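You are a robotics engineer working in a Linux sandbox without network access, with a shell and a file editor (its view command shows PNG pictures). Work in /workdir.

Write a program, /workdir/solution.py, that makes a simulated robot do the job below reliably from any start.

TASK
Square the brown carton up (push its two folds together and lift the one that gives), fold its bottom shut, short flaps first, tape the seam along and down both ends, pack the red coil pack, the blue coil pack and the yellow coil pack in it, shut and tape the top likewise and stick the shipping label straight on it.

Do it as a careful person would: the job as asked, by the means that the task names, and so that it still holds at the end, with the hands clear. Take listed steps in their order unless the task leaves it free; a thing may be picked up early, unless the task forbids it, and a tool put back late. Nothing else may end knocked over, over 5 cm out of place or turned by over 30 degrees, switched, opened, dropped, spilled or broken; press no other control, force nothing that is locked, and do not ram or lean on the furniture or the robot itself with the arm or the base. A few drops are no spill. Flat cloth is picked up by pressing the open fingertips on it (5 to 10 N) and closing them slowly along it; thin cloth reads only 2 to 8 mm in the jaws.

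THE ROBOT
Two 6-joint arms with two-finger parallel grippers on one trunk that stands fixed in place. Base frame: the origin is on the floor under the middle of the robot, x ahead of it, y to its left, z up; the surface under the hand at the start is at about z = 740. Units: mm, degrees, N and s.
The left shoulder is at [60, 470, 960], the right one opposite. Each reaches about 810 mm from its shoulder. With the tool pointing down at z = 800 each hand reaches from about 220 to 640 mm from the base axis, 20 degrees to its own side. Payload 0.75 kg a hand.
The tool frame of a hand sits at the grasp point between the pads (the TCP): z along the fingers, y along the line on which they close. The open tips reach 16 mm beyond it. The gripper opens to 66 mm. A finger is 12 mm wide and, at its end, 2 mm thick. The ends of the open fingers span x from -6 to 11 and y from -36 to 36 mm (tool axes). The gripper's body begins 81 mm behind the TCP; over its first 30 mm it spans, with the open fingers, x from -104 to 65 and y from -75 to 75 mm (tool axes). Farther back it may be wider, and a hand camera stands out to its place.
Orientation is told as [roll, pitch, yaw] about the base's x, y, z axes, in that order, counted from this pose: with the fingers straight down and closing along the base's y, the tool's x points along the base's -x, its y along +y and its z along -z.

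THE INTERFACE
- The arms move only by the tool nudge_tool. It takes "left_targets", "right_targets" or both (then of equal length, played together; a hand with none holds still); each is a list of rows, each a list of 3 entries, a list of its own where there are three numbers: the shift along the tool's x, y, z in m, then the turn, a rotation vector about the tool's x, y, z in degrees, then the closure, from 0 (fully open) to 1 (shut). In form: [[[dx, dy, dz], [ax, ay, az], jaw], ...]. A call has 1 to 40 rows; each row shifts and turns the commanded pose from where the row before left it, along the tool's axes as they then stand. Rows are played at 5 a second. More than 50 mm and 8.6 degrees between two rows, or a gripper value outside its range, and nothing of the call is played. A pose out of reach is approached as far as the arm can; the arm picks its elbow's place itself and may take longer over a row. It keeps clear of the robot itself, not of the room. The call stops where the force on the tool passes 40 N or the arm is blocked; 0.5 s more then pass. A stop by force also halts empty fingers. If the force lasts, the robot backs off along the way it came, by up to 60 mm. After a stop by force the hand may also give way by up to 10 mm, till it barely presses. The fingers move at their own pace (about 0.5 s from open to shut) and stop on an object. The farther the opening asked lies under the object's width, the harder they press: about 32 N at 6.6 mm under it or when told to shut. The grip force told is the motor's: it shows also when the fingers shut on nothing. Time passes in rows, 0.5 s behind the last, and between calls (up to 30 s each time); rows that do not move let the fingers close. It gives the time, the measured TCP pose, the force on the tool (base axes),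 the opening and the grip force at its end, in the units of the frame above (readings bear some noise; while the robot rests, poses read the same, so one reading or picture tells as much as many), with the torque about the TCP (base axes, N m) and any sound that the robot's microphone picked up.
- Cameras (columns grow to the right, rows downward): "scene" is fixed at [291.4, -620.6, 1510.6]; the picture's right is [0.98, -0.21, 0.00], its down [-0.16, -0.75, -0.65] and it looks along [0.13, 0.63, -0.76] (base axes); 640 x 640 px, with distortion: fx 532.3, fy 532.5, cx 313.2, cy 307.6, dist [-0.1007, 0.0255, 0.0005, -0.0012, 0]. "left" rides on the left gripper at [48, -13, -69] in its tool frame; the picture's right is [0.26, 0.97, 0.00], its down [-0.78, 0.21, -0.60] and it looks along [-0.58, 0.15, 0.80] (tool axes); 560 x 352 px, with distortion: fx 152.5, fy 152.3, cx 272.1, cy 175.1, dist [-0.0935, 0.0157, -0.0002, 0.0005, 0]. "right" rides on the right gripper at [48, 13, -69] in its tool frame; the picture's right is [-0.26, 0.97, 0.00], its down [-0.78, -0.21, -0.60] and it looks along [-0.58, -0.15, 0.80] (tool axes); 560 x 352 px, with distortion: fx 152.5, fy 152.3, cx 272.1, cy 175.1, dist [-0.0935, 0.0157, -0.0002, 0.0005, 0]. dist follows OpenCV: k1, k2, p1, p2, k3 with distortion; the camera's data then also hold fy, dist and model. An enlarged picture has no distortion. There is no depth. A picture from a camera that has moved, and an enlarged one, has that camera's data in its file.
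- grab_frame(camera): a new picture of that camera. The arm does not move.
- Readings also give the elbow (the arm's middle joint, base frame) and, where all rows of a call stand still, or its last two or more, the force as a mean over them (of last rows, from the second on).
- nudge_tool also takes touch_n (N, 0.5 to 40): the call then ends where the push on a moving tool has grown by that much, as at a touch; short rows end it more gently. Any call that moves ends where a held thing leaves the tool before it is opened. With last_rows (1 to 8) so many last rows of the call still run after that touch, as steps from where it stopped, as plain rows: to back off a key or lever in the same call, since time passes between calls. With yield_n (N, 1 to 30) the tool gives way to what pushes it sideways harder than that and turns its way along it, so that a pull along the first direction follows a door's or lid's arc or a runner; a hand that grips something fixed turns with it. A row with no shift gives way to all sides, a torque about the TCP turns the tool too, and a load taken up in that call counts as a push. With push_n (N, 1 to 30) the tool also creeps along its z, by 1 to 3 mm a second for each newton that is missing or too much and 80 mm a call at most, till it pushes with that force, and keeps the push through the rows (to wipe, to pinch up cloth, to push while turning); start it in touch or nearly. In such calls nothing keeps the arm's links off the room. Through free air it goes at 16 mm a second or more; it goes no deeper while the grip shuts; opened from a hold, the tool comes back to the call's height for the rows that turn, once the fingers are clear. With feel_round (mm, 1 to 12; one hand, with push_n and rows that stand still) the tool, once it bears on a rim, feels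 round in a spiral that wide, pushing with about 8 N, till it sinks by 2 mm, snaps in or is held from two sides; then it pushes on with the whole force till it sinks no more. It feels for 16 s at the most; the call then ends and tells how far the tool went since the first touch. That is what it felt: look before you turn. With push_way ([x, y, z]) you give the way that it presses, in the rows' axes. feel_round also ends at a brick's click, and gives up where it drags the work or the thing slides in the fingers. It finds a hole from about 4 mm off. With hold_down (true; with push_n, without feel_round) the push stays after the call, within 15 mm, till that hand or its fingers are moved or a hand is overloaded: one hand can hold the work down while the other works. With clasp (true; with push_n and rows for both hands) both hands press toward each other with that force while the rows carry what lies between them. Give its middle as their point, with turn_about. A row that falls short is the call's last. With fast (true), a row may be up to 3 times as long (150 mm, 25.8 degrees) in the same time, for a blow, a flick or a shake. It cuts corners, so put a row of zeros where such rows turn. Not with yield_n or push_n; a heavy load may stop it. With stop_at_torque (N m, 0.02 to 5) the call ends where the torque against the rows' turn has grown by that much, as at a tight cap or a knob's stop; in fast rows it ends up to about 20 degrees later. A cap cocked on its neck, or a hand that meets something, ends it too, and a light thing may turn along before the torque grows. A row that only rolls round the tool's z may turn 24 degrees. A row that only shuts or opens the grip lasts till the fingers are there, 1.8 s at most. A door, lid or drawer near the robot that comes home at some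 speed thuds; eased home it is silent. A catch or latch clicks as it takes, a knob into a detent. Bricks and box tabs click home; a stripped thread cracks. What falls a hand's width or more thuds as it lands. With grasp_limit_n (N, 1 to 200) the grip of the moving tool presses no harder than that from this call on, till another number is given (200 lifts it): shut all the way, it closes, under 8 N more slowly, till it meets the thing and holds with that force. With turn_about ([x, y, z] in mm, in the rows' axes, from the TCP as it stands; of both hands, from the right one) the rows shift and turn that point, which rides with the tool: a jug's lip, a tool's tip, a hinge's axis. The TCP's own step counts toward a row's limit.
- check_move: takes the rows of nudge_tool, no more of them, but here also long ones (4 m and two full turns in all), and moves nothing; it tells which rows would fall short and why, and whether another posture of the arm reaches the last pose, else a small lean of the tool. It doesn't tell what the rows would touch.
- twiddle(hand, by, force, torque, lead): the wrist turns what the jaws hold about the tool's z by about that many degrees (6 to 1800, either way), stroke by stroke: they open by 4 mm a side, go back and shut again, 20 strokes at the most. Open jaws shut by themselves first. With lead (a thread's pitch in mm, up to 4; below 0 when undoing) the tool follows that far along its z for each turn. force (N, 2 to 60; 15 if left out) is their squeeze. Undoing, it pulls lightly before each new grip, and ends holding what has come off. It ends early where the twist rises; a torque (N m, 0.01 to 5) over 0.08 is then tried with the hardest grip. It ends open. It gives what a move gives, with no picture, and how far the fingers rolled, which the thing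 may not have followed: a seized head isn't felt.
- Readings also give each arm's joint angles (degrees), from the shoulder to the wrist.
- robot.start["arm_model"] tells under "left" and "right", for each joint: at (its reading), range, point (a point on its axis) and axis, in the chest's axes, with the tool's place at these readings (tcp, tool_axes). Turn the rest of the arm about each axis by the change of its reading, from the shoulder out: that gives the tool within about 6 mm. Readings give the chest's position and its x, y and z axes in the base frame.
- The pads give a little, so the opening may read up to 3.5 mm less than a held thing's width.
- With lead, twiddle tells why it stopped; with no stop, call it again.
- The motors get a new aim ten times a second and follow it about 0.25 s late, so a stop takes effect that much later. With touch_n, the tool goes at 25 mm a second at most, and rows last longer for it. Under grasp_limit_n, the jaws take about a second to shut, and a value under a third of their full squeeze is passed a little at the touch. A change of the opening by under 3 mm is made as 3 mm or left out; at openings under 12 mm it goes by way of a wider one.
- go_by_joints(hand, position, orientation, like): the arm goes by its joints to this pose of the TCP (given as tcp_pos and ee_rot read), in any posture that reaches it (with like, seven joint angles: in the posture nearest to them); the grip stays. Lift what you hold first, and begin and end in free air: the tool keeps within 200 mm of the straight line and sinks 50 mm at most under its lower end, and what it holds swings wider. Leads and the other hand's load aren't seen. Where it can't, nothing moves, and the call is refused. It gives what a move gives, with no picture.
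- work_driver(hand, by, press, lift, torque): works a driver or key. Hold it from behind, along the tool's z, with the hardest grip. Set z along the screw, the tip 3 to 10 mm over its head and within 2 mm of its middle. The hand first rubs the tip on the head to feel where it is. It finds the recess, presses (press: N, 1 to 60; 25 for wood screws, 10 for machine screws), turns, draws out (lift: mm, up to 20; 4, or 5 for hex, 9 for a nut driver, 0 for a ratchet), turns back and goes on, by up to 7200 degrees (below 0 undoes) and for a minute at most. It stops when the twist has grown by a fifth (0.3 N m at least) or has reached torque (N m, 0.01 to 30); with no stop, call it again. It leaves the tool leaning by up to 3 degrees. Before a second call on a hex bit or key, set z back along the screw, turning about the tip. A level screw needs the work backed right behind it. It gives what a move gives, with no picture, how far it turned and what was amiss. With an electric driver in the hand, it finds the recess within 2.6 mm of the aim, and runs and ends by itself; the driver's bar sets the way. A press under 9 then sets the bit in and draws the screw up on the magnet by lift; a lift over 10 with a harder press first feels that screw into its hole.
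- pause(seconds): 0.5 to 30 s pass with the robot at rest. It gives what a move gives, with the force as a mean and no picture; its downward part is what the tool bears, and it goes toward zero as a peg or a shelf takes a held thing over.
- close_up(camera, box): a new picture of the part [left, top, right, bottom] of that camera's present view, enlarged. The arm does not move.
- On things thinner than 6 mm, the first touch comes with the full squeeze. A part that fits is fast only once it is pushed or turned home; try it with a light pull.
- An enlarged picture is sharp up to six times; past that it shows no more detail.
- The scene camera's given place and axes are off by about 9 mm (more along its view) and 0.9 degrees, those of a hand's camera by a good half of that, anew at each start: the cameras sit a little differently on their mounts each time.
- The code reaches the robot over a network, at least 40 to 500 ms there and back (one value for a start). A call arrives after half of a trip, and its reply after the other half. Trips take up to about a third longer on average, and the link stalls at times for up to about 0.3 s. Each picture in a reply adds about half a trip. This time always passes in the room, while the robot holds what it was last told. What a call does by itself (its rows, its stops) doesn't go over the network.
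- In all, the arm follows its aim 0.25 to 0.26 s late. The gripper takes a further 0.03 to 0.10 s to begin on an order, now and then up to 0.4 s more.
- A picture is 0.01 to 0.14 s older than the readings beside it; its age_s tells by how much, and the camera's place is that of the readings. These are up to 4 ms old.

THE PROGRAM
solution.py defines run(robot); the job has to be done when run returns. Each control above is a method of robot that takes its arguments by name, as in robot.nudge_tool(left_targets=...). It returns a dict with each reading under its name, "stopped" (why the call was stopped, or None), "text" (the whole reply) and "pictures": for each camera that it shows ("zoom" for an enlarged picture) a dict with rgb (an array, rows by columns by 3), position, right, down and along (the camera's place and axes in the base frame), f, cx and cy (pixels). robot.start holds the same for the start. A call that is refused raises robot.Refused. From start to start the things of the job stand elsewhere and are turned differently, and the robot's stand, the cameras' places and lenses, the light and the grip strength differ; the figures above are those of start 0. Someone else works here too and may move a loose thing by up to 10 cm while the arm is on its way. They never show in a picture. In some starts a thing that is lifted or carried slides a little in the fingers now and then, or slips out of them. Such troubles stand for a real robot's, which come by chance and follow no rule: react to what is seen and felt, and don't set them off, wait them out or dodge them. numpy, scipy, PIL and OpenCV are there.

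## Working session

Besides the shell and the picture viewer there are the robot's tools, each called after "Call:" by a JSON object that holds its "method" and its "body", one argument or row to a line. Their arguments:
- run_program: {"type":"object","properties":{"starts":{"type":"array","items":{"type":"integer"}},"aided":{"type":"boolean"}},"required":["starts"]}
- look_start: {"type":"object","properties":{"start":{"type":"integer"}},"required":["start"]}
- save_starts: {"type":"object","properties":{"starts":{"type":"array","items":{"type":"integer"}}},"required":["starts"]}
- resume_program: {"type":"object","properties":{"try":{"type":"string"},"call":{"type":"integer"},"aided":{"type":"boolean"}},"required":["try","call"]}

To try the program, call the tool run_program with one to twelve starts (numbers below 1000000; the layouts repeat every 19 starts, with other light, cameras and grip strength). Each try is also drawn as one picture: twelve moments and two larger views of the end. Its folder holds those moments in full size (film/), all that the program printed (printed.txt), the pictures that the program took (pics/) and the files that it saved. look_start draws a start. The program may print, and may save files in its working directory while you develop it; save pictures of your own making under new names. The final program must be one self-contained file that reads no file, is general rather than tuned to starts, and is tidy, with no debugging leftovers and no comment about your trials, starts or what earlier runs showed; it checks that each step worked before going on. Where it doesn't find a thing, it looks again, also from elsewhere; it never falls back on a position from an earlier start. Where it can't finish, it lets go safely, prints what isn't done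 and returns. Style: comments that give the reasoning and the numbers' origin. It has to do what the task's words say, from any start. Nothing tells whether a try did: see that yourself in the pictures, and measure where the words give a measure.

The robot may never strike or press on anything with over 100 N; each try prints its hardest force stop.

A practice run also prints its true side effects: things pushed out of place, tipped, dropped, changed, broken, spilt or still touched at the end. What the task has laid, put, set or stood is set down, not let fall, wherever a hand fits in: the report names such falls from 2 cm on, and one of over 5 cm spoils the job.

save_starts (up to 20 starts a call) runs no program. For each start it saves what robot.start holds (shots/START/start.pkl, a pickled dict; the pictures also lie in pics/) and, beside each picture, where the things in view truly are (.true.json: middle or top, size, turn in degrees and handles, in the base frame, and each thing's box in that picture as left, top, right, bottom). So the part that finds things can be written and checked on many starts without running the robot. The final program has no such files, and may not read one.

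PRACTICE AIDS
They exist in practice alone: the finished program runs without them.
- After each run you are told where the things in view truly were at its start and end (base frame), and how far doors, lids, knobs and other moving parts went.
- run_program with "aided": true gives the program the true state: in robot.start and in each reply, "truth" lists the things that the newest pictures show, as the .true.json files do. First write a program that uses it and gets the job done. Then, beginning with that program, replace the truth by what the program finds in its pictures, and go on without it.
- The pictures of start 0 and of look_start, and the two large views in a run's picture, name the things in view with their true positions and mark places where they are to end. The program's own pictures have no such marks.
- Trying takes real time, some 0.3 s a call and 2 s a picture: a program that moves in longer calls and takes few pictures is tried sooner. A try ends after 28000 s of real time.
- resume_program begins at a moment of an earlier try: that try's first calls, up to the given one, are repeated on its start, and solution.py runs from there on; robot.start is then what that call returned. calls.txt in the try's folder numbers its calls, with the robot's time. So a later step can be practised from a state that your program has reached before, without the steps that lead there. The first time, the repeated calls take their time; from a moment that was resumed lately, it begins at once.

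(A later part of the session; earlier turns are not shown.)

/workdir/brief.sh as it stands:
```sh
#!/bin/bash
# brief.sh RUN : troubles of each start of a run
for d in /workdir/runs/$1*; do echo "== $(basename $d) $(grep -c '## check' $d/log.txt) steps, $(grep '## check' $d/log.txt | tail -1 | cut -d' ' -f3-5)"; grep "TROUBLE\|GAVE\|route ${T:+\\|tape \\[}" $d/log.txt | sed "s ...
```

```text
truly, at the start (base frame, mm): brown carton middle [365.0, -100.0, 742.0], turned -88.0 degrees; red coil pack middle [360.0, 329.0, 766.0], turned -102.0 degrees; brown carton inside top [320.0, -102.0, 819.0], turned -88.0 degrees; blue coil pack middle [339.0, 244.0, 766.0], turned -105.0 degrees; yellow coil pack middle [318.0, 158.0, 766.0], turned -102.0 degrees; shipping label middle [567.0, -227.0, 815.0], turned -78.0 degrees; grey pack tray middle [339.0, 244.0, 747.0], turned -104.0 degrees; brown carton left wall middle [363.0, -65.0, 749.0], turned to 2.0 degrees (shut 90.0, open 0.0); brown carton left bottom flap middle [279.0, -68.0, 749.0], turned to 0.0 degrees (shut 90.0, open 0.0); brown carton front bottom flap middle [276.0, -103.0, 742.0], turned to 0.0 degrees (shut 90.0, open 0.0); brown carton back wall middle [370.0, -249.0, 751.0], turned to 178.0 degrees (shut 90.0, open 0.0); brown carton back bottom flap middle [282.0, -253.0, 751.0], turned to 0.0 degrees (shut 90.0, open 0.0); brown carton left top flap middle [448.0, -61.0, 749.0], turned to 0.0 degrees (shut 90.0, open 0.0); brown carton front top flap middle [454.0, -96.0, 742.0], turned to 0.0 degrees (shut 90.0, open 0.0); blue work shirt middle [576.0, 338.0, 784.0], its own corners (two of the hem, then the upper outer ends) [[483.0, 330.0, 743.0], [586.0, 355.0, 742.0], [495.0, 214.0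, 752.0], [508.0, 397.0, 741.0]], the middle of its top edge [684.0, 306.0, 745.0], 12% lying open; brown carton right wall middle [372.0, -285.0, 744.0], turned to 2.0 degrees (shut 90.0, open 0.0)
truly, at the end (base frame, mm): brown carton middle [408.0, -64.0, 792.0], turned -86.0 degrees; shipping label middle [294.0, -68.0, 845.0], turned 4.0 degrees; brown carton right top flap middle [336.0, -143.0, 839.0], turned to 89.8 degrees (shut 90.0, open 0.0); brown carton right wall middle [339.0, -181.0, 792.0], turned to 89.7 degrees (shut 90.0, open 0.0); blue work shirt middle [576.0, 338.0, 784.0], its own corners (two of the hem, then the upper outer ends) [[483.0, 330.0, 743.0], [586.0, 355.0, 742.0], [495.0, 214.0, 752.0], [508.0, 397.0, 741.0]], the middle of its top edge [684.0, 306.0, 745.0], 12% lying open; brown carton front top flap middle [370.0, -67.0, 843.0], turned to 90.1 degrees (shut 90.0, open 0.0); grey pack tray middle [339.0, 244.0, 747.0], turned -104.0 degrees; brown carton back top flap middle [293.0, -72.0, 843.0], turned to 90.1 degrees (shut 90.0, open 0.0); red tape gun middle [370.0, -509.0, 769.0], turned -103.0 degrees; label feeder middle [592.0, -222.0, 777.0], turned -78.0 degrees; brown carton back wall middle [255.0, -75.0, 792.0], turned to 90.3 degrees (shut 90.0, open 0.0); brown carton left top flap middle [327.0, 4.0, 839.0], turned to 89.8 degrees (shut 90.0, open 0.0); brown carton left wall middle [325.0, 42.0, 792.0], turned to 89.7 degrees (shut 90.0, open 0.0); grey work shirt middle [588.0, -571.0, 786.0], its own corners (two of the hem, then the upper outer ends) [[683.0, -613.0, 742.0], [654.0, -595.0, 741.0], [685.0, -532.0, 770.0], [683.0, -544.0, 744.0]], the middle of its top edge [530.0, -549.0, 820.0], 12%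 lying open
truly, parts that move: brown carton left wall turns from 90 (shut) to 0 (open) degrees: 2 at the start, 2 to 135 on the way, 89.7 at the end; brown carton left bottom flap turns from 90 (shut) to 0 (open) degrees: 0 at the start, 0 to 127 on the way, 89.7 at the end; brown carton front bottom flap turns from 90 (shut) to 0 (open) degrees: 0 at the start, -1.3 to 90.3 on the way, 90 at the end; brown carton back wall turns from 90 (shut) to 0 (open) degrees: 178 at the start, 45 to 178 on the way, 90.3 at the end; brown carton back bottom flap turns from 90 (shut) to 0 (open) degrees: 0 at the start, 0 to 90.3 on the way, 90 at the end; brown carton left top flap turns from 90 (shut) to 0 (open) degrees: 0 at the start, 0 to 126.8 on the way, 89.8 at the end; brown carton front top flap turns from 90 (shut) to 0 (open) degrees: 0 at the start, -1.6 to 90.3 on the way, 90.1 at the end; brown carton right wall turns from 90 (shut) to 0 (open) degrees: 2 at the start, 2 to 135 on the way, 89.7 at the end

start 5019: the program ran to its end; ended at 1750 s after 846 calls; force stops 0; side effects: none; picture: runs/117_start5019/film.png
truly, at the start (base frame, mm): brown carton middle [445.0, -91.0, 742.0], turned -113.0 degrees; red coil pack middle [395.0, 283.0, 766.0], turned -102.0 degrees; brown carton inside top [404.0, -73.0, 818.0], turned -113.0 degrees; blue coil pack middle [375.0, 197.0, 766.0], turned -104.0 degrees; yellow coil pack middle [354.0, 112.0, 766.0], turned -101.0 degrees; shipping label middle [590.0, -368.0, 815.0], turned -100.0 degrees; grey pack tray middle [375.0, 197.0, 747.0], turned -103.0 degrees; brown carton back wall middle [387.0, -229.0, 751.0], turned to 178.0 degrees (shut 90.0, open 0.0); brown carton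 back bottom flap middle [305.0, -194.0, 751.0], turned to 0.0 degrees (shut 90.0, open 0.0); brown carton right wall middle [374.0, -261.0, 744.0], turned to 2.0 degrees (shut 90.0, open 0.0); brown carton right bottom flap middle [295.0, -228.0, 744.0], turned to -0.0 degrees (shut 90.0, open 0.0); brown carton back top flap middle [469.0, -263.0, 751.0], turned to 0.0 degrees (shut 90.0, open 0.0); brown carton right top flap middle [452.0, -294.0, 744.0], turned to -0.0 degrees (shut 90.0, open 0.0); brown carton front bottom flap middle [363.0, -56.0, 742.0], turned to 0.0 degrees (shut 90.0, open 0.0); brown carton left wall middle [459.0, -58.0, 748.0], turned to 2.0 degrees (shut 90.0, open 0.0); brown carton left bottom flap middle [381.0, -25.0, 748.0], turned to 0.0 degrees (shut 90.0, open 0.0)
truly, at the end (base frame, mm): brown carton middle [477.0, -131.0, 792.0], turned -77.0 degrees; shipping label middle [367.0, -156.0, 845.0], turned 12.0 degrees; brown carton right top flap middle [418.0, -220.0, 839.0], turned to 89.9 degrees (shut 90.0, open 0.0); brown carton right wall middle [427.0, -257.0, 792.0], turned to 89.8 degrees (shut 90.0, open 0.0); brown carton back top flap middle [365.0, -157.0, 843.0], turned to 90.1 degrees (shut 90.0, open 0.0); brown carton front top flap middle [440.0, -140.0, 843.0], turned to 90.2 degrees (shut 90.0, open 0.0); brown carton back wall middle [327.0, -165.0, 792.0], turned to 90.2 degrees (shut 90.0, open 0.0); brown carton left top flap middle [386.0, -76.0, 839.0], turned to 89.9 degrees (shut 90.0, open 0.0); grey pack tray middle [375.0, 197.0, 747.0], turned -103.0 degrees; blue work shirt middle [626.0, 288.0, 784.0], its own corners (two of the hem, then the upper outer ends) [[533.0, 280.0, 743.0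], [636.0, 305.0, 742.0], [545.0, 164.0, 752.0], [558.0, 347.0, 741.0]], the middle of its top edge [734.0, 256.0, 745.0], 12% lying open; label feeder middle [616.0, -372.0, 777.0], turned -100.0 degrees; red tape gun middle [379.0, -535.0, 769.0], turned -102.0 degrees; brown carton left wall middle [378.0, -39.0, 792.0], turned to 89.8 degrees (shut 90.0, open 0.0)
truly, parts that move: brown carton back wall turns from 90 (shut) to 0 (open) degrees: 178 at the start, 45 to 178 on the way, 90.2 at the end; brown carton back bottom flap turns from 90 (shut) to 0 (open) degrees: 0 at the start, 0 to 90.3 on the way, 90 at the end; brown carton right wall turns from 90 (shut) to 0 (open) degrees: 2 at the start, 2 to 135 on the way, 89.8 at the end; brown carton right bottom flap turns from 90 (shut) to 0 (open) degrees: -0 at the start, -0 to 126.1 on the way, 89.7 at the end; brown carton back top flap turns from 90 (shut) to 0 (open) degrees: 0 at the start, -1.4 to 90.3 on the way, 90.1 at the end; brown carton right top flap turns from 90 (shut) to 0 (open) degrees: -0 at the start, -0 to 126.2 on the way, 89.9 at the end; brown carton front bottom flap turns from 90 (shut) to 0 (open) degrees: 0 at the start, -1.2 to 90.3 on the way, 90 at the end; brown carton left wall turns from 90 (shut) to 0 (open) degrees: 2 at the start, 2 to 135 on the way, 89.8 at the end

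start 5022: the program ran to its end; ended at 1849 s after 872 calls; force stops 0; side effects: none; picture: runs/117_start5022/film.png
truly, at the start (base frame, mm): brown carton middle [421.0, -83.0, 742.0], turned -80.0 degrees; red coil pack middle [442.0, 303.0, 766.0], turned -91.0 degrees; brown carton inside top [377.0, -91.0, 818.0], turned -80.0 degrees; blue coil pack middle [438.0, 215.0, 766.0], turned -93.0 degrees; yellow coil pack middle [435.0, 127.0, 766.0], turned -90.0 degrees; shipping label middle [673.0, -364.0, 815.0], turned -72.0 degrees; brown carton left bottom flap middle [331.0, -64.0, 748.0], turned to 0.0 degrees (shut 90.0, open 0.0); brown carton front bottom flap middle [334.0, -99.0, 742.0], turned to 0.0 degrees (shut 90.0, open 0.0); brown carton left wall middle [414.0, -48.0, 748.0], turned to 2.0 degrees (shut 90.0, open 0.0); brown carton back bottom flap middle [361.0, -246.0, 751.0], turned to 0.0 degrees (shut 90.0, open 0.0); brown carton back wall middle [448.0, -230.0, 751.0], turned to 178.0 degrees (shut 90.0, open 0.0); brown carton left top flap middle [498.0, -33.0, 748.0], turned to 0.0 degrees (shut 90.0, open 0.0); brown carton front top flap middle [508.0, -67.0, 742.0], turned to 0.0 degrees (shut 90.0, open 0.0); grey pack tray middle [438.0, 215.0, 747.0], turned -92.0 degrees; brown carton back top flap middle [535.0, -214.0, 751.0], turned to 0.0 degrees (shut 90.0, open 0.0)
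truly, at the end (base frame, mm): brown carton middle [493.0, -158.0, 792.0], turned -43.0 degrees; shipping label middle [418.0, -241.0, 845.0], turned 48.0 degrees; brown carton back top flap middle [415.0, -243.0, 843.0], turned to 90.2 degrees (shut 90.0, open 0.0); brown carton right top flap middle [495.0, -264.0, 839.0], turned to 89.9 degrees (shut 90.0, open 0.0); brown carton front top flap middle [467.0, -186.0, 843.0], turned to 90.2 degrees (shut 90.0, open 0.0); brown carton back wall middle [390.0, -271.0, 792.0], turned to 90.3 degrees (shut 90.0, open 0.0); brown carton left top flap middle [387.0, -165.0, 839.0], turned to 89.9 degrees (shut 90.0, open 0.0); brown carton left wall middle [359.0, -139.0, 792.0], turned to 89.7 degrees (shut 90.0, open 0.0); grey pack tray middle [438.0, 215.0, 747.0], turned -92.0 degrees; blue work shirt middle [676.0, 238.0, 784.0], its own corners (two of the hem, then the upper outer ends) [[583.0, 230.0, 743.0], [686.0, 255.0, 742.0], [595.0, 114.0, 752.0], [608.0, 297.0, 741.0]], the middle of its top edge [784.0, 206.0, 745.0], 12% lying open; label feeder middle [698.0, -356.0, 777.0], turned -72.0 degrees; red tape gun middle [437.0, -601.0, 769.0], turned -102.0 degrees
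truly, parts that move: brown carton left bottom flap turns from 90 (shut) to 0 (open) degrees: 0 at the start, 0 to 126.6 on the way, 89.7 at the end; brown carton front bottom flap turns from 90 (shut) to 0 (open) degrees: 0 at the start, -1.2 to 90.4 on the way, 90 at the end; brown carton left wall turns from 90 (shut) to 0 (open) degrees: 2 at the start, 2 to 135 on the way, 89.7 at the end; brown carton back bottom flap turns from 90 (shut) to 0 (open) degrees: 0 at the start, -0.8 to 90.3 on the way, 90 at the end; brown carton back wall turns from 90 (shut) to 0 (open) degrees: 178 at the start, 45 to 178 on the way, 90.3 at the end; brown carton left top flap turns from 90 (shut) to 0 (open) degrees: 0 at the start, 0 to 126.8 on the way, 89.9 at the end; brown carton front top flap turns from 90 (shut) to 0 (open) degrees: 0 at the start, -1.4 to 90.3 on the way, 90.2 at the end; brown carton back top flap turns from 90 (shut) to 0 (open) degrees: 0 at the start, -1 to 90.3 on the way, 90.2 at the end
pack the red pack: the fingers missed the red pack

start 5028: the program ran to its end; ended at 1198 s after 507 calls; force stops 0; side effects: order pack red was dropped, not set down; red coil pack was let fall 9 cm into its place; picture: runs/117_start5028/film.png
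truly, at the start (base frame, mm): brown carton middle [388.0, -130.0, 742.0], turned -100.0 degrees; red coil pack middle [411.0, 126.0, 766.0], turned 87.0 degrees; brown carton inside top [344.0, -122.0, 818.0], turned -100.0 degrees; blue coil pack middle [418.0, 214.0, 766.0], turned 85.0 degrees; yellow coil pack middle [425.0, 302.0, 766.0], turned 88.0 degrees; shipping label middle [605.0, -367.0, 815.0], turned -87.0 degrees; grey pack tray middle [418.0, 214.0, 747.0], turned 86.0 degrees; brown carton left bottom flap middle [310.0, -81.0, 748.0], turned to 0.0 degrees (shut 90.0, open 0.0); brown carton front bottom flap middle [301.0, -115.0, 742.0], turned to 0.0 degrees (shut 90.0, open 0.0); brown carton left wall middle [394.0, -95.0, 748.0], turned to 2.0 degrees (shut 90.0, open 0.0); brown carton back bottom flap middle [276.0, -263.0, 751.0], turned to 0.0 degrees (shut 90.0, open 0.0); brown carton back wall middle [363.0, -278.0, 751.0], turned to 178.0 degrees (shut 90.0, open 0.0); blue work shirt middle [625.0, 288.0, 784.0], its own corners (two of the hem, then the upper outer ends) [[533.0, 280.0, 743.0], [636.0, 306.0, 742.0], [545.0, 164.0, 752.0], [558.0, 347.0, 741.0]], the middle of its top edge [734.0, 257.0, 745.0], 12% lying open; brown carton right bottom flap middle [274.0, -298.0, 744.0], turned to -0.0 degrees (shut 90.0, open 0.0); brown carton left top flap middle [478.0, -109.0, 748.0], turned to 0.0 degrees (shut 90.0, open 0.0); brown carton right wall middle [358.0, -312.0, 744.0], turned to 2.0 degrees (shut 90.0, open 0.0)
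truly, at the end (base frame, mm): brown carton middle [531.0, -133.0, 792.0], turned -81.0 degrees; red coil pack middle [347.0, 32.0, 792.0], turned 77.0 degrees; brown carton inside top [455.0, -145.0, 748.0], turned -81.0 degrees; blue coil pack middle [418.0, 214.0, 766.0], turned 85.0 degrees; yellow coil pack middle [425.0, 302.0, 766.0], turned 88.0 degrees; shipping label middle [605.0, -367.0, 815.0], turned -87.0 degrees; brown carton right top flap middle [473.0, -256.0, 877.0], turned to -0.0 degrees (shut 90.0, open 0.0); brown carton back top flap middle [380.0, -157.0, 881.0], turned to 1.1 degrees (shut 90.0, open 0.0); brown carton right wall middle [473.0, -256.0, 792.0], turned to 89.8 degrees (shut 90.0, open 0.0); brown carton front top flap middle [531.0, -133.0, 881.0], turned to 0.8 degrees (shut 90.0, open 0.0); brown carton back wall middle [379.0, -157.0, 792.0], turned to 90.2 degrees (shut 90.0, open 0.0); grey pack tray middle [418.0, 214.0, 747.0], turned 86.0 degrees; brown carton right bottom flap middle [467.0, -218.0, 746.0], turned to 89.8 degrees (shut 90.0, open 0.0); brown carton left top flap middle [438.0, -35.0, 877.0], turned to 0.3 degrees (shut 90.0, open 0.0); blue work shirt middle [625.0, 288.0, 784.0], its own corners (two of the hem, then the upper outer ends) [[533.0, 280.0, 743.0], [636.0, 306.0, 742.0], [545.0, 164.0, 752.0], [558.0, 347.0, 741.0]], the middle of its top edge [734.0, 257.0, 745.0], 12% lying open; brown carton back bottom flap middle [417.0, -151.0, 742.0], turned to 90.0 degrees (shut 90.0, open 0.0)
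truly, parts that move: brown carton left bottom flap turns from 90 (shut) to 0 (open) degrees: 0 at the start, 0 to 126.4 on the way, 89.8 at the end; brown carton front bottom flap turns from 90 (shut) to 0 (open) degrees: 0 at the start, -1.2 to 90.3 on the way, 90.1 at the end; brown carton left wall turns from 90 (shut) to 0 (open) degrees: 2 at the start, 2 to 135 on the way, 89.8 at the end; brown carton back bottom flap turns from 90 (shut) to 0 (open) degrees: 0 at the start, 0 to 90.3 on the way, 90 at the end; brown carton back wall turns from 90 (shut) to 0 (open) degrees: 178 at the start, 45 to 178 on the way, 90.2 at the end; brown carton right bottom flap turns from 90 (shut) to 0 (open) degrees: -0 at the start, -0 to 125.9 on the way, 89.8 at the end; brown carton left top flap turns from 90 (shut) to 0 (open) degrees: 0 at the start, 0 to 0.4 on the way, 0.3 at the end; brown carton right wall turns from 90 (shut) to 0 (open) degrees: 2 at the start, 2 to 135 on the way, 89.8 at the end
pack the red pack: stopped in row 5 (right hand): the held thing left the tool; the commanded pose is now the measured one
pack the red pack: the red is not to be seen
pack the red pack: the red is not to be seen
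pack the red pack: the red is not to be seen
pack the red pack: the red is not to be seen

start 5032: the program ran to its end; ended at 1885 s after 782 calls; force stops 0; side effects: none; picture: runs/117_start5032/film.png
truly, at the start (base frame, mm): brown carton middle [369.0, -25.0, 742.0], turned -90.0 degrees; red coil pack middle [349.0, 378.0, 766.0], turned -89.0 degrees; brown carton inside top [324.0, -25.0, 818.0], turned -90.0 degrees; blue coil pack middle [349.0, 290.0, 766.0], turned -91.0 degrees; yellow coil pack middle [349.0, 202.0, 766.0], turned -88.0 degrees; shipping label middle [583.0, -235.0, 815.0], turned -90.0 degrees; brown carton left wall middle [369.0, 10.0, 748.0], turned to 2.0 degrees (shut 90.0, open 0.0); brown carton left bottom flap middle [284.0, 10.0, 748.0], turned to 0.0 degrees (shut 90.0, open 0.0); brown carton front bottom flap middle [280.0, -25.0, 742.0], turned to 0.0 degrees (shut 90.0, open 0.0); brown carton left top flap middle [454.0, 10.0, 748.0], turned to 0.0 degrees (shut 90.0, open 0.0); brown carton front top flap middle [458.0, -25.0, 742.0], turned to 0.0 degrees (shut 90.0, open 0.0); brown carton back wall middle [369.0, -175.0, 751.0], turned to 178.0 degrees (shut 90.0, open 0.0); brown carton back bottom flap middle [280.0, -175.0, 751.0], turned to 0.0 degrees (shut 90.0, open 0.0); brown carton back top flap middle [458.0, -175.0, 751.0], turned to 0.0 degrees (shut 90.0, open 0.0); grey pack tray middle [349.0, 290.0, 747.0], turned -90.0 degrees; label feeder middle [609.0, -235.0, 777.0], turned -90.0 degrees
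truly, at the end (base frame, mm): brown carton middle [425.0, -40.0, 792.0], turned -78.0 degrees; shipping label middle [317.0, -67.0, 845.0], turned 11.0 degrees; brown carton right top flap middle [366.0, -129.0, 839.0], turned to 89.9 degrees (shut 90.0, open 0.0); brown carton right wall middle [374.0, -166.0, 792.0], turned to 89.7 degrees (shut 90.0, open 0.0); grey pack tray middle [349.0, 290.0, 747.0], turned -90.0 degrees; red tape gun middle [350.0, -456.0, 769.0], turned -89.0 degrees; blue work shirt middle [576.0, 388.0, 784.0], its own corners (two of the hem, then the upper outer ends) [[483.0, 380.0, 743.0], [586.0, 405.0, 742.0], [495.0, 264.0, 752.0], [508.0, 447.0, 741.0]], the middle of its top edge [684.0, 356.0, 745.0], 12% lying open; brown carton back top flap middle [313.0, -66.0, 843.0], turned to 90.2 degrees (shut 90.0, open 0.0); brown carton front top flap middle [388.0, -49.0, 843.0], turned to 90.2 degrees (shut 90.0, open 0.0); label feeder middle [609.0, -235.0, 777.0], turned -90.0 degrees; grey work shirt middle [588.0, -521.0, 786.0], its own corners (two of the hem, then the upper outer ends) [[683.0, -563.0, 742.0], [654.0, -545.0, 741.0], [685.0, -482.0, 770.0], [683.0, -494.0, 744.0]], the middle of its top edge [529.0, -499.0, 820.0], 12% lying open; brown carton back wall middle [275.0, -74.0, 792.0], turned to 90.3 degrees (shut 90.0, open 0.0); brown carton left top flap middle [335.0, 15.0, 839.0], turned to 89.9 degrees (shut 90.0, open 0.0); brown carton left wall middle [326.0, 52.0, 792.0], turned to 89.7 degrees (shut 90.0, open 0.0)
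truly, parts that move: brown carton left wall turns from 90 (shut) to 0 (open) degrees: 2 at the start, 2 to 135.1 on the way, 89.7 at the end; brown carton left bottom flap turns from 90 (shut) to 0 (open) degrees: 0 at the start, 0 to 126.6 on the way, 89.7 at the end; brown carton front bottom flap turns from 90 (shut) to 0 (open) degrees: 0 at the start, -1.3 to 90.3 on the way, 90 at the end; brown carton left top flap turns from 90 (shut) to 0 (open) degrees: 0 at the start, 0 to 126.4 on the way, 89.9 at the end; brown carton front top flap turns from 90 (shut) to 0 (open) degrees: 0 at the start, -1 to 90.3 on the way, 90.2 at the end; brown carton back wall turns from 90 (shut) to 0 (open) degrees: 178 at the start, 45 to 178 on the way, 90.3 at the end; brown carton back bottom flap turns from 90 (shut) to 0 (open) degrees: 0 at the start, 0 to 90.3 on the way, 90 at the end; brown carton back top flap turns from 90 (shut) to 0 (open) degrees: 0 at the start, -0.6 to 90.3 on the way, 90.2 at the end

start 5033: the program ran to its end; ended at 1745 s after 807 calls; force stops 5, the hardest at 40 N; side effects: none; picture: runs/117_start5033/film.png
truly, at the start (base frame, mm): brown carton middle [369.0, -75.0, 742.0], turned -90.0 degrees; red coil pack middle [349.0, 328.0, 766.0], turned -89.0 degrees; brown carton inside top [324.0, -75.0, 818.0], turned -90.0 degrees; blue coil pack middle [349.0, 240.0, 766.0], turned -91.0 degrees; yellow coil pack middle [349.0, 152.0, 766.0], turned -88.0 degrees; shipping label middle [583.0, -285.0, 815.0], turned -90.0 degrees; grey pack tray middle [349.0, 240.0, 747.0], turned -90.0 degrees; brown carton left bottom flap middle [284.0, -40.0, 748.0], turned to 0.0 degrees (shut 90.0, open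 0.0); brown carton front bottom flap middle [280.0, -75.0, 742.0], turned to 0.0 degrees (shut 90.0, open 0.0); brown carton left wall middle [369.0, -40.0, 748.0], turned to 2.0 degrees (shut 90.0, open 0.0); brown carton back bottom flap middle [280.0, -225.0, 751.0], turned to 0.0 degrees (shut 90.0, open 0.0); blue work shirt middle [576.0, 338.0, 784.0], its own corners (two of the hem, then the upper outer ends) [[483.0, 330.0, 743.0], [586.0, 355.0, 742.0], [495.0, 214.0, 752.0], [508.0, 397.0, 741.0]], the middle of its top edge [684.0, 306.0, 745.0], 12% lying open; brown carton back wall middle [369.0, -225.0, 751.0], turned to 178.0 degrees (shut 90.0, open 0.0); brown carton right bottom flap middle [284.0, -260.0, 744.0], turned to -0.0 degrees (shut 90.0, open 0.0); brown carton left top flap middle [454.0, -40.0, 748.0], turned to 0.0 degrees (shut 90.0, open 0.0); brown carton right wall middle [369.0, -260.0, 744.0], turned to 2.0 degrees (shut 90.0, open 0.0)
truly, at the end (base frame, mm): brown carton middle [575.0, -105.0, 792.0], turned -93.0 degrees; red coil pack middle [510.0, -102.0, 765.0], turned -92.0 degrees; blue coil pack middle [513.0, -171.0, 769.0], turned -92.0 degrees; yellow coil pack middle [515.0, -25.0, 769.0], turned -89.0 degrees; shipping label middle [586.0, -279.0, 815.0], turned -94.0 degrees; brown carton right top flap middle [494.0, -175.0, 849.0], turned to 75.3 degrees (shut 90.0, open 0.0); brown carton back top flap middle [421.0, -97.0, 881.0], turned to 0.7 degrees (shut 90.0, open 0.0); brown carton right wall middle [492.0, -212.0, 792.0], turned to 89.8 degrees (shut 90.0, open 0.0); blue work shirt middle [576.0, 338.0, 784.0], its own corners (two of the hem, then the upper outer ends) [[483.0, 330.0, 743.0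], [586.0, 355.0, 742.0], [495.0, 214.0, 752.0], [508.0, 397.0, 741.0]], the middle of its top edge [684.0, 306.0, 745.0], 12% lying open; brown carton front top flap middle [575.0, -105.0, 881.0], turned to -1.2 degrees (shut 90.0, open 0.0); grey pack tray middle [349.0, 240.0, 747.0], turned -90.0 degrees; brown carton back wall middle [421.0, -97.0, 792.0], turned to 90.2 degrees (shut 90.0, open 0.0); label feeder middle [612.0, -281.0, 777.0], turned -94.0 degrees; brown carton right bottom flap middle [494.0, -174.0, 745.0], turned to 89.7 degrees (shut 90.0, open 0.0); brown carton left top flap middle [502.0, -26.0, 849.0], turned to 75.5 degrees (shut 90.0, open 0.0); red tape gun middle [353.0, -560.0, 769.0], turned -47.0 degrees
truly, parts that move: brown carton left bottom flap turns from 90 (shut) to 0 (open) degrees: 0 at the start, 0 to 126.8 on the way, 89.7 at the end; brown carton front bottom flap turns from 90 (shut) to 0 (open) degrees: 0 at the start, -1.2 to 90.3 on the way, 90 at the end; brown carton left wall turns from 90 (shut) to 0 (open) degrees: 2 at the start, 2 to 135 on the way, 89.8 at the end; brown carton back bottom flap turns from 90 (shut) to 0 (open) degrees: 0 at the start, 0 to 90.3 on the way, 90 at the end; brown carton back wall turns from 90 (shut) to 0 (open) degrees: 178 at the start, 45 to 178 on the way, 90.2 at the end; brown carton right bottom flap turns from 90 (shut) to 0 (open) degrees: -0 at the start, -0 to 126.1 on the way, 89.7 at the end; brown carton left top flap turns from 90 (shut) to 0 (open) degrees: 0 at the start, 0 to 126.3 on the way, 75.5 at the end; brown carton right wall turns from 90 (shut) to 0 (open) degrees: 2 at the start, 2 to 135 on the way, 89.8 at the end
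fold the top's short flaps: the left arm does not reach the work
fold the top's short flaps: stopped in row 2 (right hand): the force on the tool passed its limit at 40 N (the readings are from after the stop); the commanded pose is now the measured one
fold the top's short flaps: stopped in row 2 (right hand): the force on the tool passed its limit at 40 N (the readings are from after the stop); the commanded pose is now the measured one
fold the top's long flaps: stopped in row 2 (right hand): the force on the tool passed its limit at 40 N (the readings are from after the stop); the commanded pose is now the measured one
fold the top's long flaps: stopped in row 2 (right hand): the force on the tool passed its limit at 40 N (the readings are from after the stop); the commanded pose is now the measured one
fold the top's long flaps: stopped in row 2 (right hand): the force on the tool passed its limit at 40 N (the readings are from after the stop); the commanded pose is now the measured one
fold the top's long flaps: the left arm does not reach the work
fold the top's long flaps: the left arm does not reach the work

start 5021: the program ran to its end; ended at 1943 s after 795 calls; force stops 0; side effects: none; picture: runs/117_start5021/film.png
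truly, at the start (base frame, mm): brown carton middle [412.0, -145.0, 742.0], turned -83.0 degrees; red coil pack middle [423.0, 302.0, 766.0], turned -88.0 degrees; brown carton inside top [368.0, -151.0, 819.0], turned -83.0 degrees; blue coil pack middle [425.0, 214.0, 766.0], turned -90.0 degrees; yellow coil pack middle [426.0, 126.0, 766.0], turned -87.0 degrees; shipping label middle [618.0, -308.0, 815.0], turned -84.0 degrees; brown carton front bottom flap middle [324.0, -156.0, 742.0], turned to 0.0 degrees (shut 90.0, open 0.0); brown carton back bottom flap middle [344.0, -305.0, 751.0], turned to 0.2 degrees (shut 90.0, open 0.0); brown carton left bottom flap middle [324.0, -121.0, 749.0], turned to 0.0 degrees (shut 90.0, open 0.0); brown carton back wall middle [432.0, -293.0, 751.0], turned to 178.0 degrees (shut 90.0, open 0.0); brown carton left wall middle [408.0, -110.0, 749.0], turned to 2.0 degrees (shut 90.0, open 0.0); brown carton right bottom flap middle [352.0, -339.0, 744.0], turned to -0.0 degrees (shut 90.0, open 0.0); brown carton right wall middle [436.0, -328.0, 744.0], turned to 2.0 degrees (shut 90.0, open 0.0); brown carton front top flap middle [501.0, -133.0, 742.0], turned to 0.0 degrees (shut 90.0, open 0.0); brown carton back top flap middle [520.0, -282.0, 751.0], turned to 0.0 degrees (shut 90.0, open 0.0); brown carton left top flap middle [492.0, -99.0, 749.0], turned to 0.0 degrees (shut 90.0, open 0.0)
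truly, at the end (base frame, mm): brown carton middle [463.0, -114.0, 792.0], turned -80.0 degrees; shipping label middle [351.0, -133.0, 845.0], turned 10.0 degrees; brown carton right top flap middle [400.0, -201.0, 839.0], turned to 89.8 degrees (shut 90.0, open 0.0); brown carton right wall middle [407.0, -238.0, 792.0], turned to 89.7 degrees (shut 90.0, open 0.0); brown carton back top flap middle [349.0, -135.0, 843.0], turned to 90.0 degrees (shut 90.0, open 0.0); brown carton front top flap middle [425.0, -121.0, 843.0], turned to 90.1 degrees (shut 90.0, open 0.0); brown carton back wall middle [312.0, -142.0, 792.0], turned to 90.3 degrees (shut 90.0, open 0.0); grey pack tray middle [425.0, 214.0, 747.0], turned -89.0 degrees; brown carton left top flap middle [375.0, -55.0, 839.0], turned to 89.8 degrees (shut 90.0, open 0.0); blue work shirt middle [626.0, 288.0, 784.0], its own corners (two of the hem, then the upper outer ends) [[533.0, 280.0, 743.0], [636.0, 305.0, 742.0], [545.0, 164.0, 752.0], [558.0, 347.0, 741.0]], the middle of its top edge [734.0, 256.0, 745.0], 12% lying open; label feeder middle [644.0, -305.0, 777.0], turned -84.0 degrees; red tape gun middle [353.0, -566.0, 769.0], turned -89.0 degrees; brown carton left wall middle [368.0, -18.0, 792.0], turned to 89.7 degrees (shut 90.0, open 0.0)
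truly, parts that move: brown carton front bottom flap turns from 90 (shut) to 0 (open) degrees: 0 at the start, -1.3 to 90.3 on the way, 90 at the end; brown carton back bottom flap turns from 90 (shut) to 0 (open) degrees: 0.2 at the start, 0.2 to 90.3 on the way, 90 at the end; brown carton left bottom flap turns from 90 (shut) to 0 (open) degrees: 0 at the start, 0 to 126.7 on the way, 89.7 at the end; brown carton back wall turns from 90 (shut) to 0 (open) degrees: 178 at the start, 45 to 178 on the way, 90.3 at the end; brown carton left wall turns from 90 (shut) to 0 (open) degrees: 2 at the start, 2 to 135 on the way, 89.7 at the end; brown carton right bottom flap turns from 90 (shut) to 0 (open) degrees: -0 at the start, -0 to 126.1 on the way, 89.7 at the end; brown carton right wall turns from 90 (shut) to 0 (open) degrees: 2 at the start, 2 to 135 on the way, 89.7 at the end; brown carton front top flap turns from 90 (shut) to 0 (open) degrees: 0 at the start, -0.8 to 90.3 on the way, 90.1 at the end
fold the top's short flaps: a pose was out of reach
```

```bash
cd /workdir; W=200 ./brief.sh 117 | grep -v "not to be seen" | cut -c1-190; grep -v "find .*pack 8\|hold " runs/117_start5033/log.txt | sed -n '/checkpoint s7/,$p' | cut -c1-170 | head -48
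```

```text
== 117_start5019 18 steps, s18 call 846
== 117_start5020 18 steps, s18 call 875
[156] TROUBLE fold the bottom's short flaps: a short flap is not creased ['crease2011']
== 117_start5021 18 steps, s18 call 795
[493] TROUBLE fold the top's short flaps: a pose was out of reach ['crease1999', 'set_for_folding1984', 'bring2083', 'slide2071', 'move1061', 'play1043', 'call1010']
== 117_start5022 18 steps, s18 call 872
[390] TROUBLE pack the red pack: the fingers missed the red pack ['pack2260', 'take_pack2216']
== 117_start5026 18 steps, s18 call 1181
[292] TROUBLE tape the bottom: the tape does not cover the seam and both ends ['seal2173']
[371] TROUBLE tape the bottom: stopped in row 3 (right hand):  at 40 N  ['seal2169', 'tape2149', 'finish1701', 'go1658', 'go1064', 'move1061', 'play1043', 'call1010']
[620] TROUBLE pack the blue pack: the blue has been moved ['pack2260', 'take_pack2209', 'approach1834']
[868] TROUBLE tape the top: stopped in row 5 (right hand): the held thing left the tool ['seal2168', 'take_gun2104', 'go1064', 'move1061', 'play1043', 'call1010']
[968] TROUBLE tape the top: stopped in row 3 (right hand):  at 40 N  ['seal2169', 'tape2149', 'finish1701', 'go1658', 'go1064', 'move1061', 'play1043', 'call1010']
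== 117_start5027 18 steps, s18 call 866
[645] TROUBLE tape the top: stopped in row 3 (right hand):  at 40 N  ['seal2169', 'tape2149', 'finish1701', 'go1658', 'go1064', 'move1061', 'play1043', 'call1010']
== 117_start5028 9 steps, s9 call 363
[397] TROUBLE pack the red pack: stopped in row 5 (right hand): the held thing left the tool ['pack2262', 'approach1830', 'approach1146', 'travel1124', 'play1043', 'call1010']
GAVE UP pack the red pack
== 117_start5029 18 steps, s18 call 844
== 117_start5030 18 steps, s18 call 878
[124] TROUBLE square the carton up: the fingers are not on the folds ['square1908']
== 117_start5032 18 steps, s18 call 782
== 117_start5033 13 steps, s13 call 704
[595] TROUBLE fold the top's short flaps: the left arm does not reach the work ['crease2000', 'approach1830', 'approach1145']
[643] TROUBLE fold the top's short flaps: stopped in row 2 (right hand):  at 40 N  ['crease1999', 'set_for_folding1984', 'bring2083', 'slide2068', 'move1061', 'play1043', 'call1010']
[668] TROUBLE fold the top's short flaps: stopped in row 2 (right hand):  at 40 N  ['crease1999', 'set_for_folding1984', 'bring2083', 'slide2068', 'move1061', 'play1043', 'call1010']
[711] TROUBLE fold the top's long flaps: stopped in row 2 (right hand):  at 40 N  ['fold2030', 'set_for_folding1984', 'bring2083', 'slide2068', 'move1061', 'play1043', 'call1010']
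[736] TROUBLE fold the top's long flaps: stopped in row 2 (right hand):  at 40 N  ['fold2030', 'set_for_folding1984', 'bring2083', 'slide2068', 'move1061', 'play1043', 'call1010']
[761] TROUBLE fold the top's long flaps: stopped in row 2 (right hand):  at 40 N  ['fold2030', 'set_for_folding1984', 'bring2083', 'slide2068', 'move1061', 'play1043', 'call1010']
[780] TROUBLE fold the top's long flaps: the left arm does not reach the work ['fold2034', 'approach1830', 'approach1145']
[793] TROUBLE fold the top's long flaps: the left arm does not reach the work ['fold2034', 'approach1830', 'approach1145']
GAVE UP fold the top's long flaps
== 117_start5035 18 steps, s18 call 791
## checkpoint s7 call 319 t None
[338] seen (336.5,-167.6) -84.6 w90 f[90 90 87 93] 0.97 d [0. 2.] true [ 336.6 -168.1  866. ] -84.7 rb90 lb90 Fb90 bb90 lt0 rt0 Ft0 lw90
~ <lam 337,-168,-85 22
[360] seen (339.4,-158.9) -80.5 w90 f[90 90 90 90] 0.95 d [-1.  1.] true [ 338.6 -159.7  819. ] -80.6 lb90 bb90 rb90 Fb90 bt1 lt0 rt0 lw90
## checkpoint s8 call 360 t None
[380] seen (442.4,-130.5) -90.6 w90 f[1 0 2 1] 0.95 d [ 2. -1.] true [ 442.3 -131.3  792. ] -90.1 lb90 bb90 lt0 rt0 bt1 Ft0 lw90
## checkpoint s9 call 380 t None
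[383] find red coil pack 130 (355,330,2) [3.1 5.1 1. ]
~ pack  14
[404] find red coil pack 130 (286,18,-0) [-2.8 -1.5 -0.1]
[429] seen (442.5,-131.0) -90.1 w90 f[1 0 1 1] 0.97 d [ 0. -0.] true [ 442.3 -131.3  792. ] -90.1 lb90 rb90 lt0 rt0 Ft0 bt1 lw90
## checkpoint s10 call 429 t None
[432] find blue coil pack 130 (349,241,1) [-2.1  4.   1.9]
~ pack  13
[451] find blue coil pack 130 (285,17,-0) [-2.7 -2.3  0.3]
[476] seen (442.6,-131.2) -90.1 w90 f[1 1 1 1] 0.98 d [ 0. -0.] true [ 442.3 -131.3  792. ] -90.1 lb90 rb90 lt0 rt0 Ft0 bt1 lw90
## checkpoint s11 call 476 t None
[479] find yellow coil pack 130 (349,154,4) [-2.1  4.3  2.1]
~ pack  13
[498] find yellow coil pack 130 (287,19,1) [-2.8 -1.1  0.2]
[523] seen (443.2,-131.0) -90.1 w90 f[1 0 1 0] 0.98 d [1. 0.] true [ 442.3 -131.3  792. ] -90.1 lb90 rt0 lt0 bt1 Ft-1 lw90
## checkpoint s12 call 523 t None
[542] seen (445.8,-101.3) -88.8 w90 f[ 1  0  2 -1] 0.98 d [13. -0.] true [ 445.5 -102.4  792. ] -88.6 lb90 lt0 rt0 bt1 Ft-1 lw90
[564] seen (459.9,-96.6) -95.3 w90 f[1 0 1 0] 0.97 d [54. -5.] true [459. -98. 792.] -95.5 lb90 lt0 rt0 bt1 Ft-1 lw90
[589] seen (459.6,-107.8) -101.9 w85 f[0 0 2 2] 0.57 d [ 60. -11.] true [ 467.5 -111.   792. ] -107.2 rb90 bb90 lt0 rt0 bt1 Ft-1 lw90
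[595] seen (448.7,-104.1) -106.2 w89 f[ 1 54 16 -1] 0.46 d [49. -7.] true [ 467.5 -111.   792. ] -107.2 lb90 lt0 rt0 bt1 Ft-1 lw90
[595] seen (468.6,-110.5) -107.2 w90 f[ 1 -1  1  0] 0.97 d [ 69. -14.] true [ 467.5 -111.   792. ] -107.2 lb90 lt0 rt0 bt1 Ft-1 lw90
~ fold 469,-110,-107 -30
[595] TROUBLE fold the top's short flaps: the left arm does not reach the work ['crease2000', 'approach1830', 'approach1145']
[595] recover
[605] seen (468.0,-111.0) -107.2 w90 f[1 2 1 0] 0.98 d [-1. -1.] true [ 467.5 -111.   792. ] -107.2 lb90 lt0 rt0 bt1 Ft-1 lw90
[630] seen (468.5,-102.3) -93.7 w90 f[ 1 48  1 -1] 0.24 d [41. -1.] true [ 497.5 -105.2  792. ] -93.7 lb90 lt0 rt0 bt1 Ft-1 lw90
[636] seen (474.4,-102.5) -94.4 w91 f[1 0 1 1] 0.31 d [46. -1.] true [ 497.5 -105.2  792. ] -93.7 lb90 lt0 rt0 bt1 Ft-1 lw90
[636] seen (498.6,-104.7) -93.7 w90 f[0 2 1 0] 0.95 d [71. -4.] true [ 497.5 -105.2  792. ] -93.7 lb90 lt0 rt0 bt1 Ft-1 lw90
[643] !! ['stopped in row 2 (right hand): the force on the tool passed its limit at 40 N (the readings are from after the stop); the commanded pose is now the measured on
[643] TROUBLE fold the top's short flaps: stopped in row 2 (right hand): the force on the tool passed its limit at 40 N (the readings are from after the stop); the comman
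[643] recover
[659] seen (498.5,-104.7) -93.6 w90 f[2 1 1 0] 0.95 d [-0. -0.] true [ 497.5 -105.2  792. ] -93.7 lb90 lt0 rt0 bt1 Ft-1 lw90
[668] !! ['stopped in row 2 (right hand): the force on the tool passed its limit at 40 N (the readings are from after the stop); the commanded pose is now the measured on
[668] TROUBLE fold the top's short flaps: stopped in row 2 (right hand): the force on the tool passed its limit at 40 N (the readings are from after the stop); the comman
[668] recover
[684] seen (498.4,-104.8) -93.7 w90 f[1 2 1 0] 0.95 d [-0. -0.] true [ 497.5 -105.2  792. ] -93.7 lb90 lt0 rt0 bt1 Ft-1 lw90
~ fold  -30
[704] seen (498.4,-104.1) -93.9 w90 f[73 72  1  0] 0.94 d [-0.  1.] true [ 497.5 -105.2  792. ] -93.7 lb90 rb90 bb90 bt1 lt76 rt75 Ft-1 lw90
## checkpoint s13 call 704 t None
[711] !! ['stopped in row 2 (right hand): the force on the tool passed its limit at 40 N (the readings are from after the stop); the commanded pose is now the measured on
[711] TROUBLE fold the top's long flaps: stopped in row 2 (right hand): the force on the tool passed its limit at 40 N (the readings are from after the stop); the command
[711] recover
```

```bash
cd /workdir; wc -l parts/*.py; cat brief.sh; W=200 ./brief.sh 117 | head -80
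```

```text
   148 parts/10_geometry.py
   127 parts/20_arm.py
   151 parts/30_shapes.py
   322 parts/40_seeing.py
   126 parts/50_room.py
   317 parts/60_motion.py
   427 parts/70_poses.py
    87 parts/75_roller.py
   703 parts/80_job.py
  2408 total
#!/bin/bash
# brief.sh RUN : troubles of each start of a run
for d in /workdir/runs/$1*; do echo "== $(basename $d) $(grep -c '## check' $d/log.txt) steps, $(grep '## check' $d/log.txt | tail -1 | cut -d' ' -f3-5)"; grep "TROUBLE\|GAVE\|route ${T:+\\|tape \\[}" $d/log.txt | sed "s/the force on the tool passed its limit//; s/(the readings are from after the stop)//; s/; the commanded pose is now the measured one//" | cut -c1-${W:-260}; grep -A12 Traceback $d/printed.txt | tail -5; done
== 117_start5019 18 steps, s18 call 846
== 117_start5020 18 steps, s18 call 875
[156] TROUBLE fold the bottom's short flaps: a short flap is not creased ['crease2011']
== 117_start5021 18 steps, s18 call 795
[493] TROUBLE fold the top's short flaps: a pose was out of reach ['crease1999', 'set_for_folding1984', 'bring2083', 'slide2071', 'move1061', 'play1043', 'call1010']
== 117_start5022 18 steps, s18 call 872
[390] TROUBLE pack the red pack: the fingers missed the red pack ['pack2260', 'take_pack2216']
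== 117_start5026 18 steps, s18 call 1181
[292] TROUBLE tape the bottom: the tape does not cover the seam and both ends ['seal2173']
[371] TROUBLE tape the bottom: stopped in row 3 (right hand):  at 40 N  ['seal2169', 'tape2149', 'finish1701', 'go1658', 'go1064', 'move1061', 'play1043', 'call1010']
[620] TROUBLE pack the blue pack: the blue has been moved ['pack2260', 'take_pack2209', 'approach1834']
[868] TROUBLE tape the top: stopped in row 5 (right hand): the held thing left the tool ['seal2168', 'take_gun2104', 'go1064', 'move1061', 'play1043', 'call1010']
[968] TROUBLE tape the top: stopped in row 3 (right hand):  at 40 N  ['seal2169', 'tape2149', 'finish1701', 'go1658', 'go1064', 'move1061', 'play1043', 'call1010']
== 117_start5027 18 steps, s18 call 866
[645] TROUBLE tape the top: stopped in row 3 (right hand):  at 40 N  ['seal2169', 'tape2149', 'finish1701', 'go1658', 'go1064', 'move1061', 'play1043', 'call1010']
== 117_start5028 9 steps, s9 call 363
[397] TROUBLE pack the red pack: stopped in row 5 (right hand): the held thing left the tool ['pack2262', 'approach1830', 'approach1146', 'travel1124', 'play1043', 'call1010']
[421] TROUBLE pack the red pack: the red is not to be seen ['pack2250', 'locate1750']
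[445] TROUBLE pack the red pack: the red is not to be seen ['pack2250', 'locate1750']
[469] TROUBLE pack the red pack: the red is not to be seen ['pack2250', 'locate1750']
[493] TROUBLE pack the red pack: the red is not to be seen ['pack2250', 'locate1750']
GAVE UP pack the red pack
== 117_start5029 18 steps, s18 call 844
== 117_start5030 18 steps, s18 call 878
[124] TROUBLE square the carton up: the fingers are not on the folds ['square1908']
== 117_start5032 18 steps, s18 call 782
== 117_start5033 13 steps, s13 call 704
[595] TROUBLE fold the top's short flaps: the left arm does not reach the work ['crease2000', 'approach1830', 'approach1145']
[643] TROUBLE fold the top's short flaps: stopped in row 2 (right hand):  at 40 N  ['crease1999', 'set_for_folding1984', 'bring2083', 'slide2068', 'move1061', 'play1043', 'call1010']
[668] TROUBLE fold the top's short flaps: stopped in row 2 (right hand):  at 40 N  ['crease1999', 'set_for_folding1984', 'bring2083', 'slide2068', 'move1061', 'play1043', 'call1010']
[711] TROUBLE fold the top's long flaps: stopped in row 2 (right hand):  at 40 N  ['fold2030', 'set_for_folding1984', 'bring2083', 'slide2068', 'move1061', 'play1043', 'call1010']
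[736] TROUBLE fold the top's long flaps: stopped in row 2 (right hand):  at 40 N  ['fold2030', 'set_for_folding1984', 'bring2083', 'slide2068', 'move1061', 'play1043', 'call1010']
[761] TROUBLE fold the top's long flaps: stopped in row 2 (right hand):  at 40 N  ['fold2030', 'set_for_folding1984', 'bring2083', 'slide2068', 'move1061', 'play1043', 'call1010']
[780] TROUBLE fold the top's long flaps: the left arm does not reach the work ['fold2034', 'approach1830', 'approach1145']
[793] TROUBLE fold the top's long flaps: the left arm does not reach the work ['fold2034', 'approach1830', 'approach1145']
GAVE UP fold the top's long flaps
== 117_start5035 18 steps, s18 call 791
```

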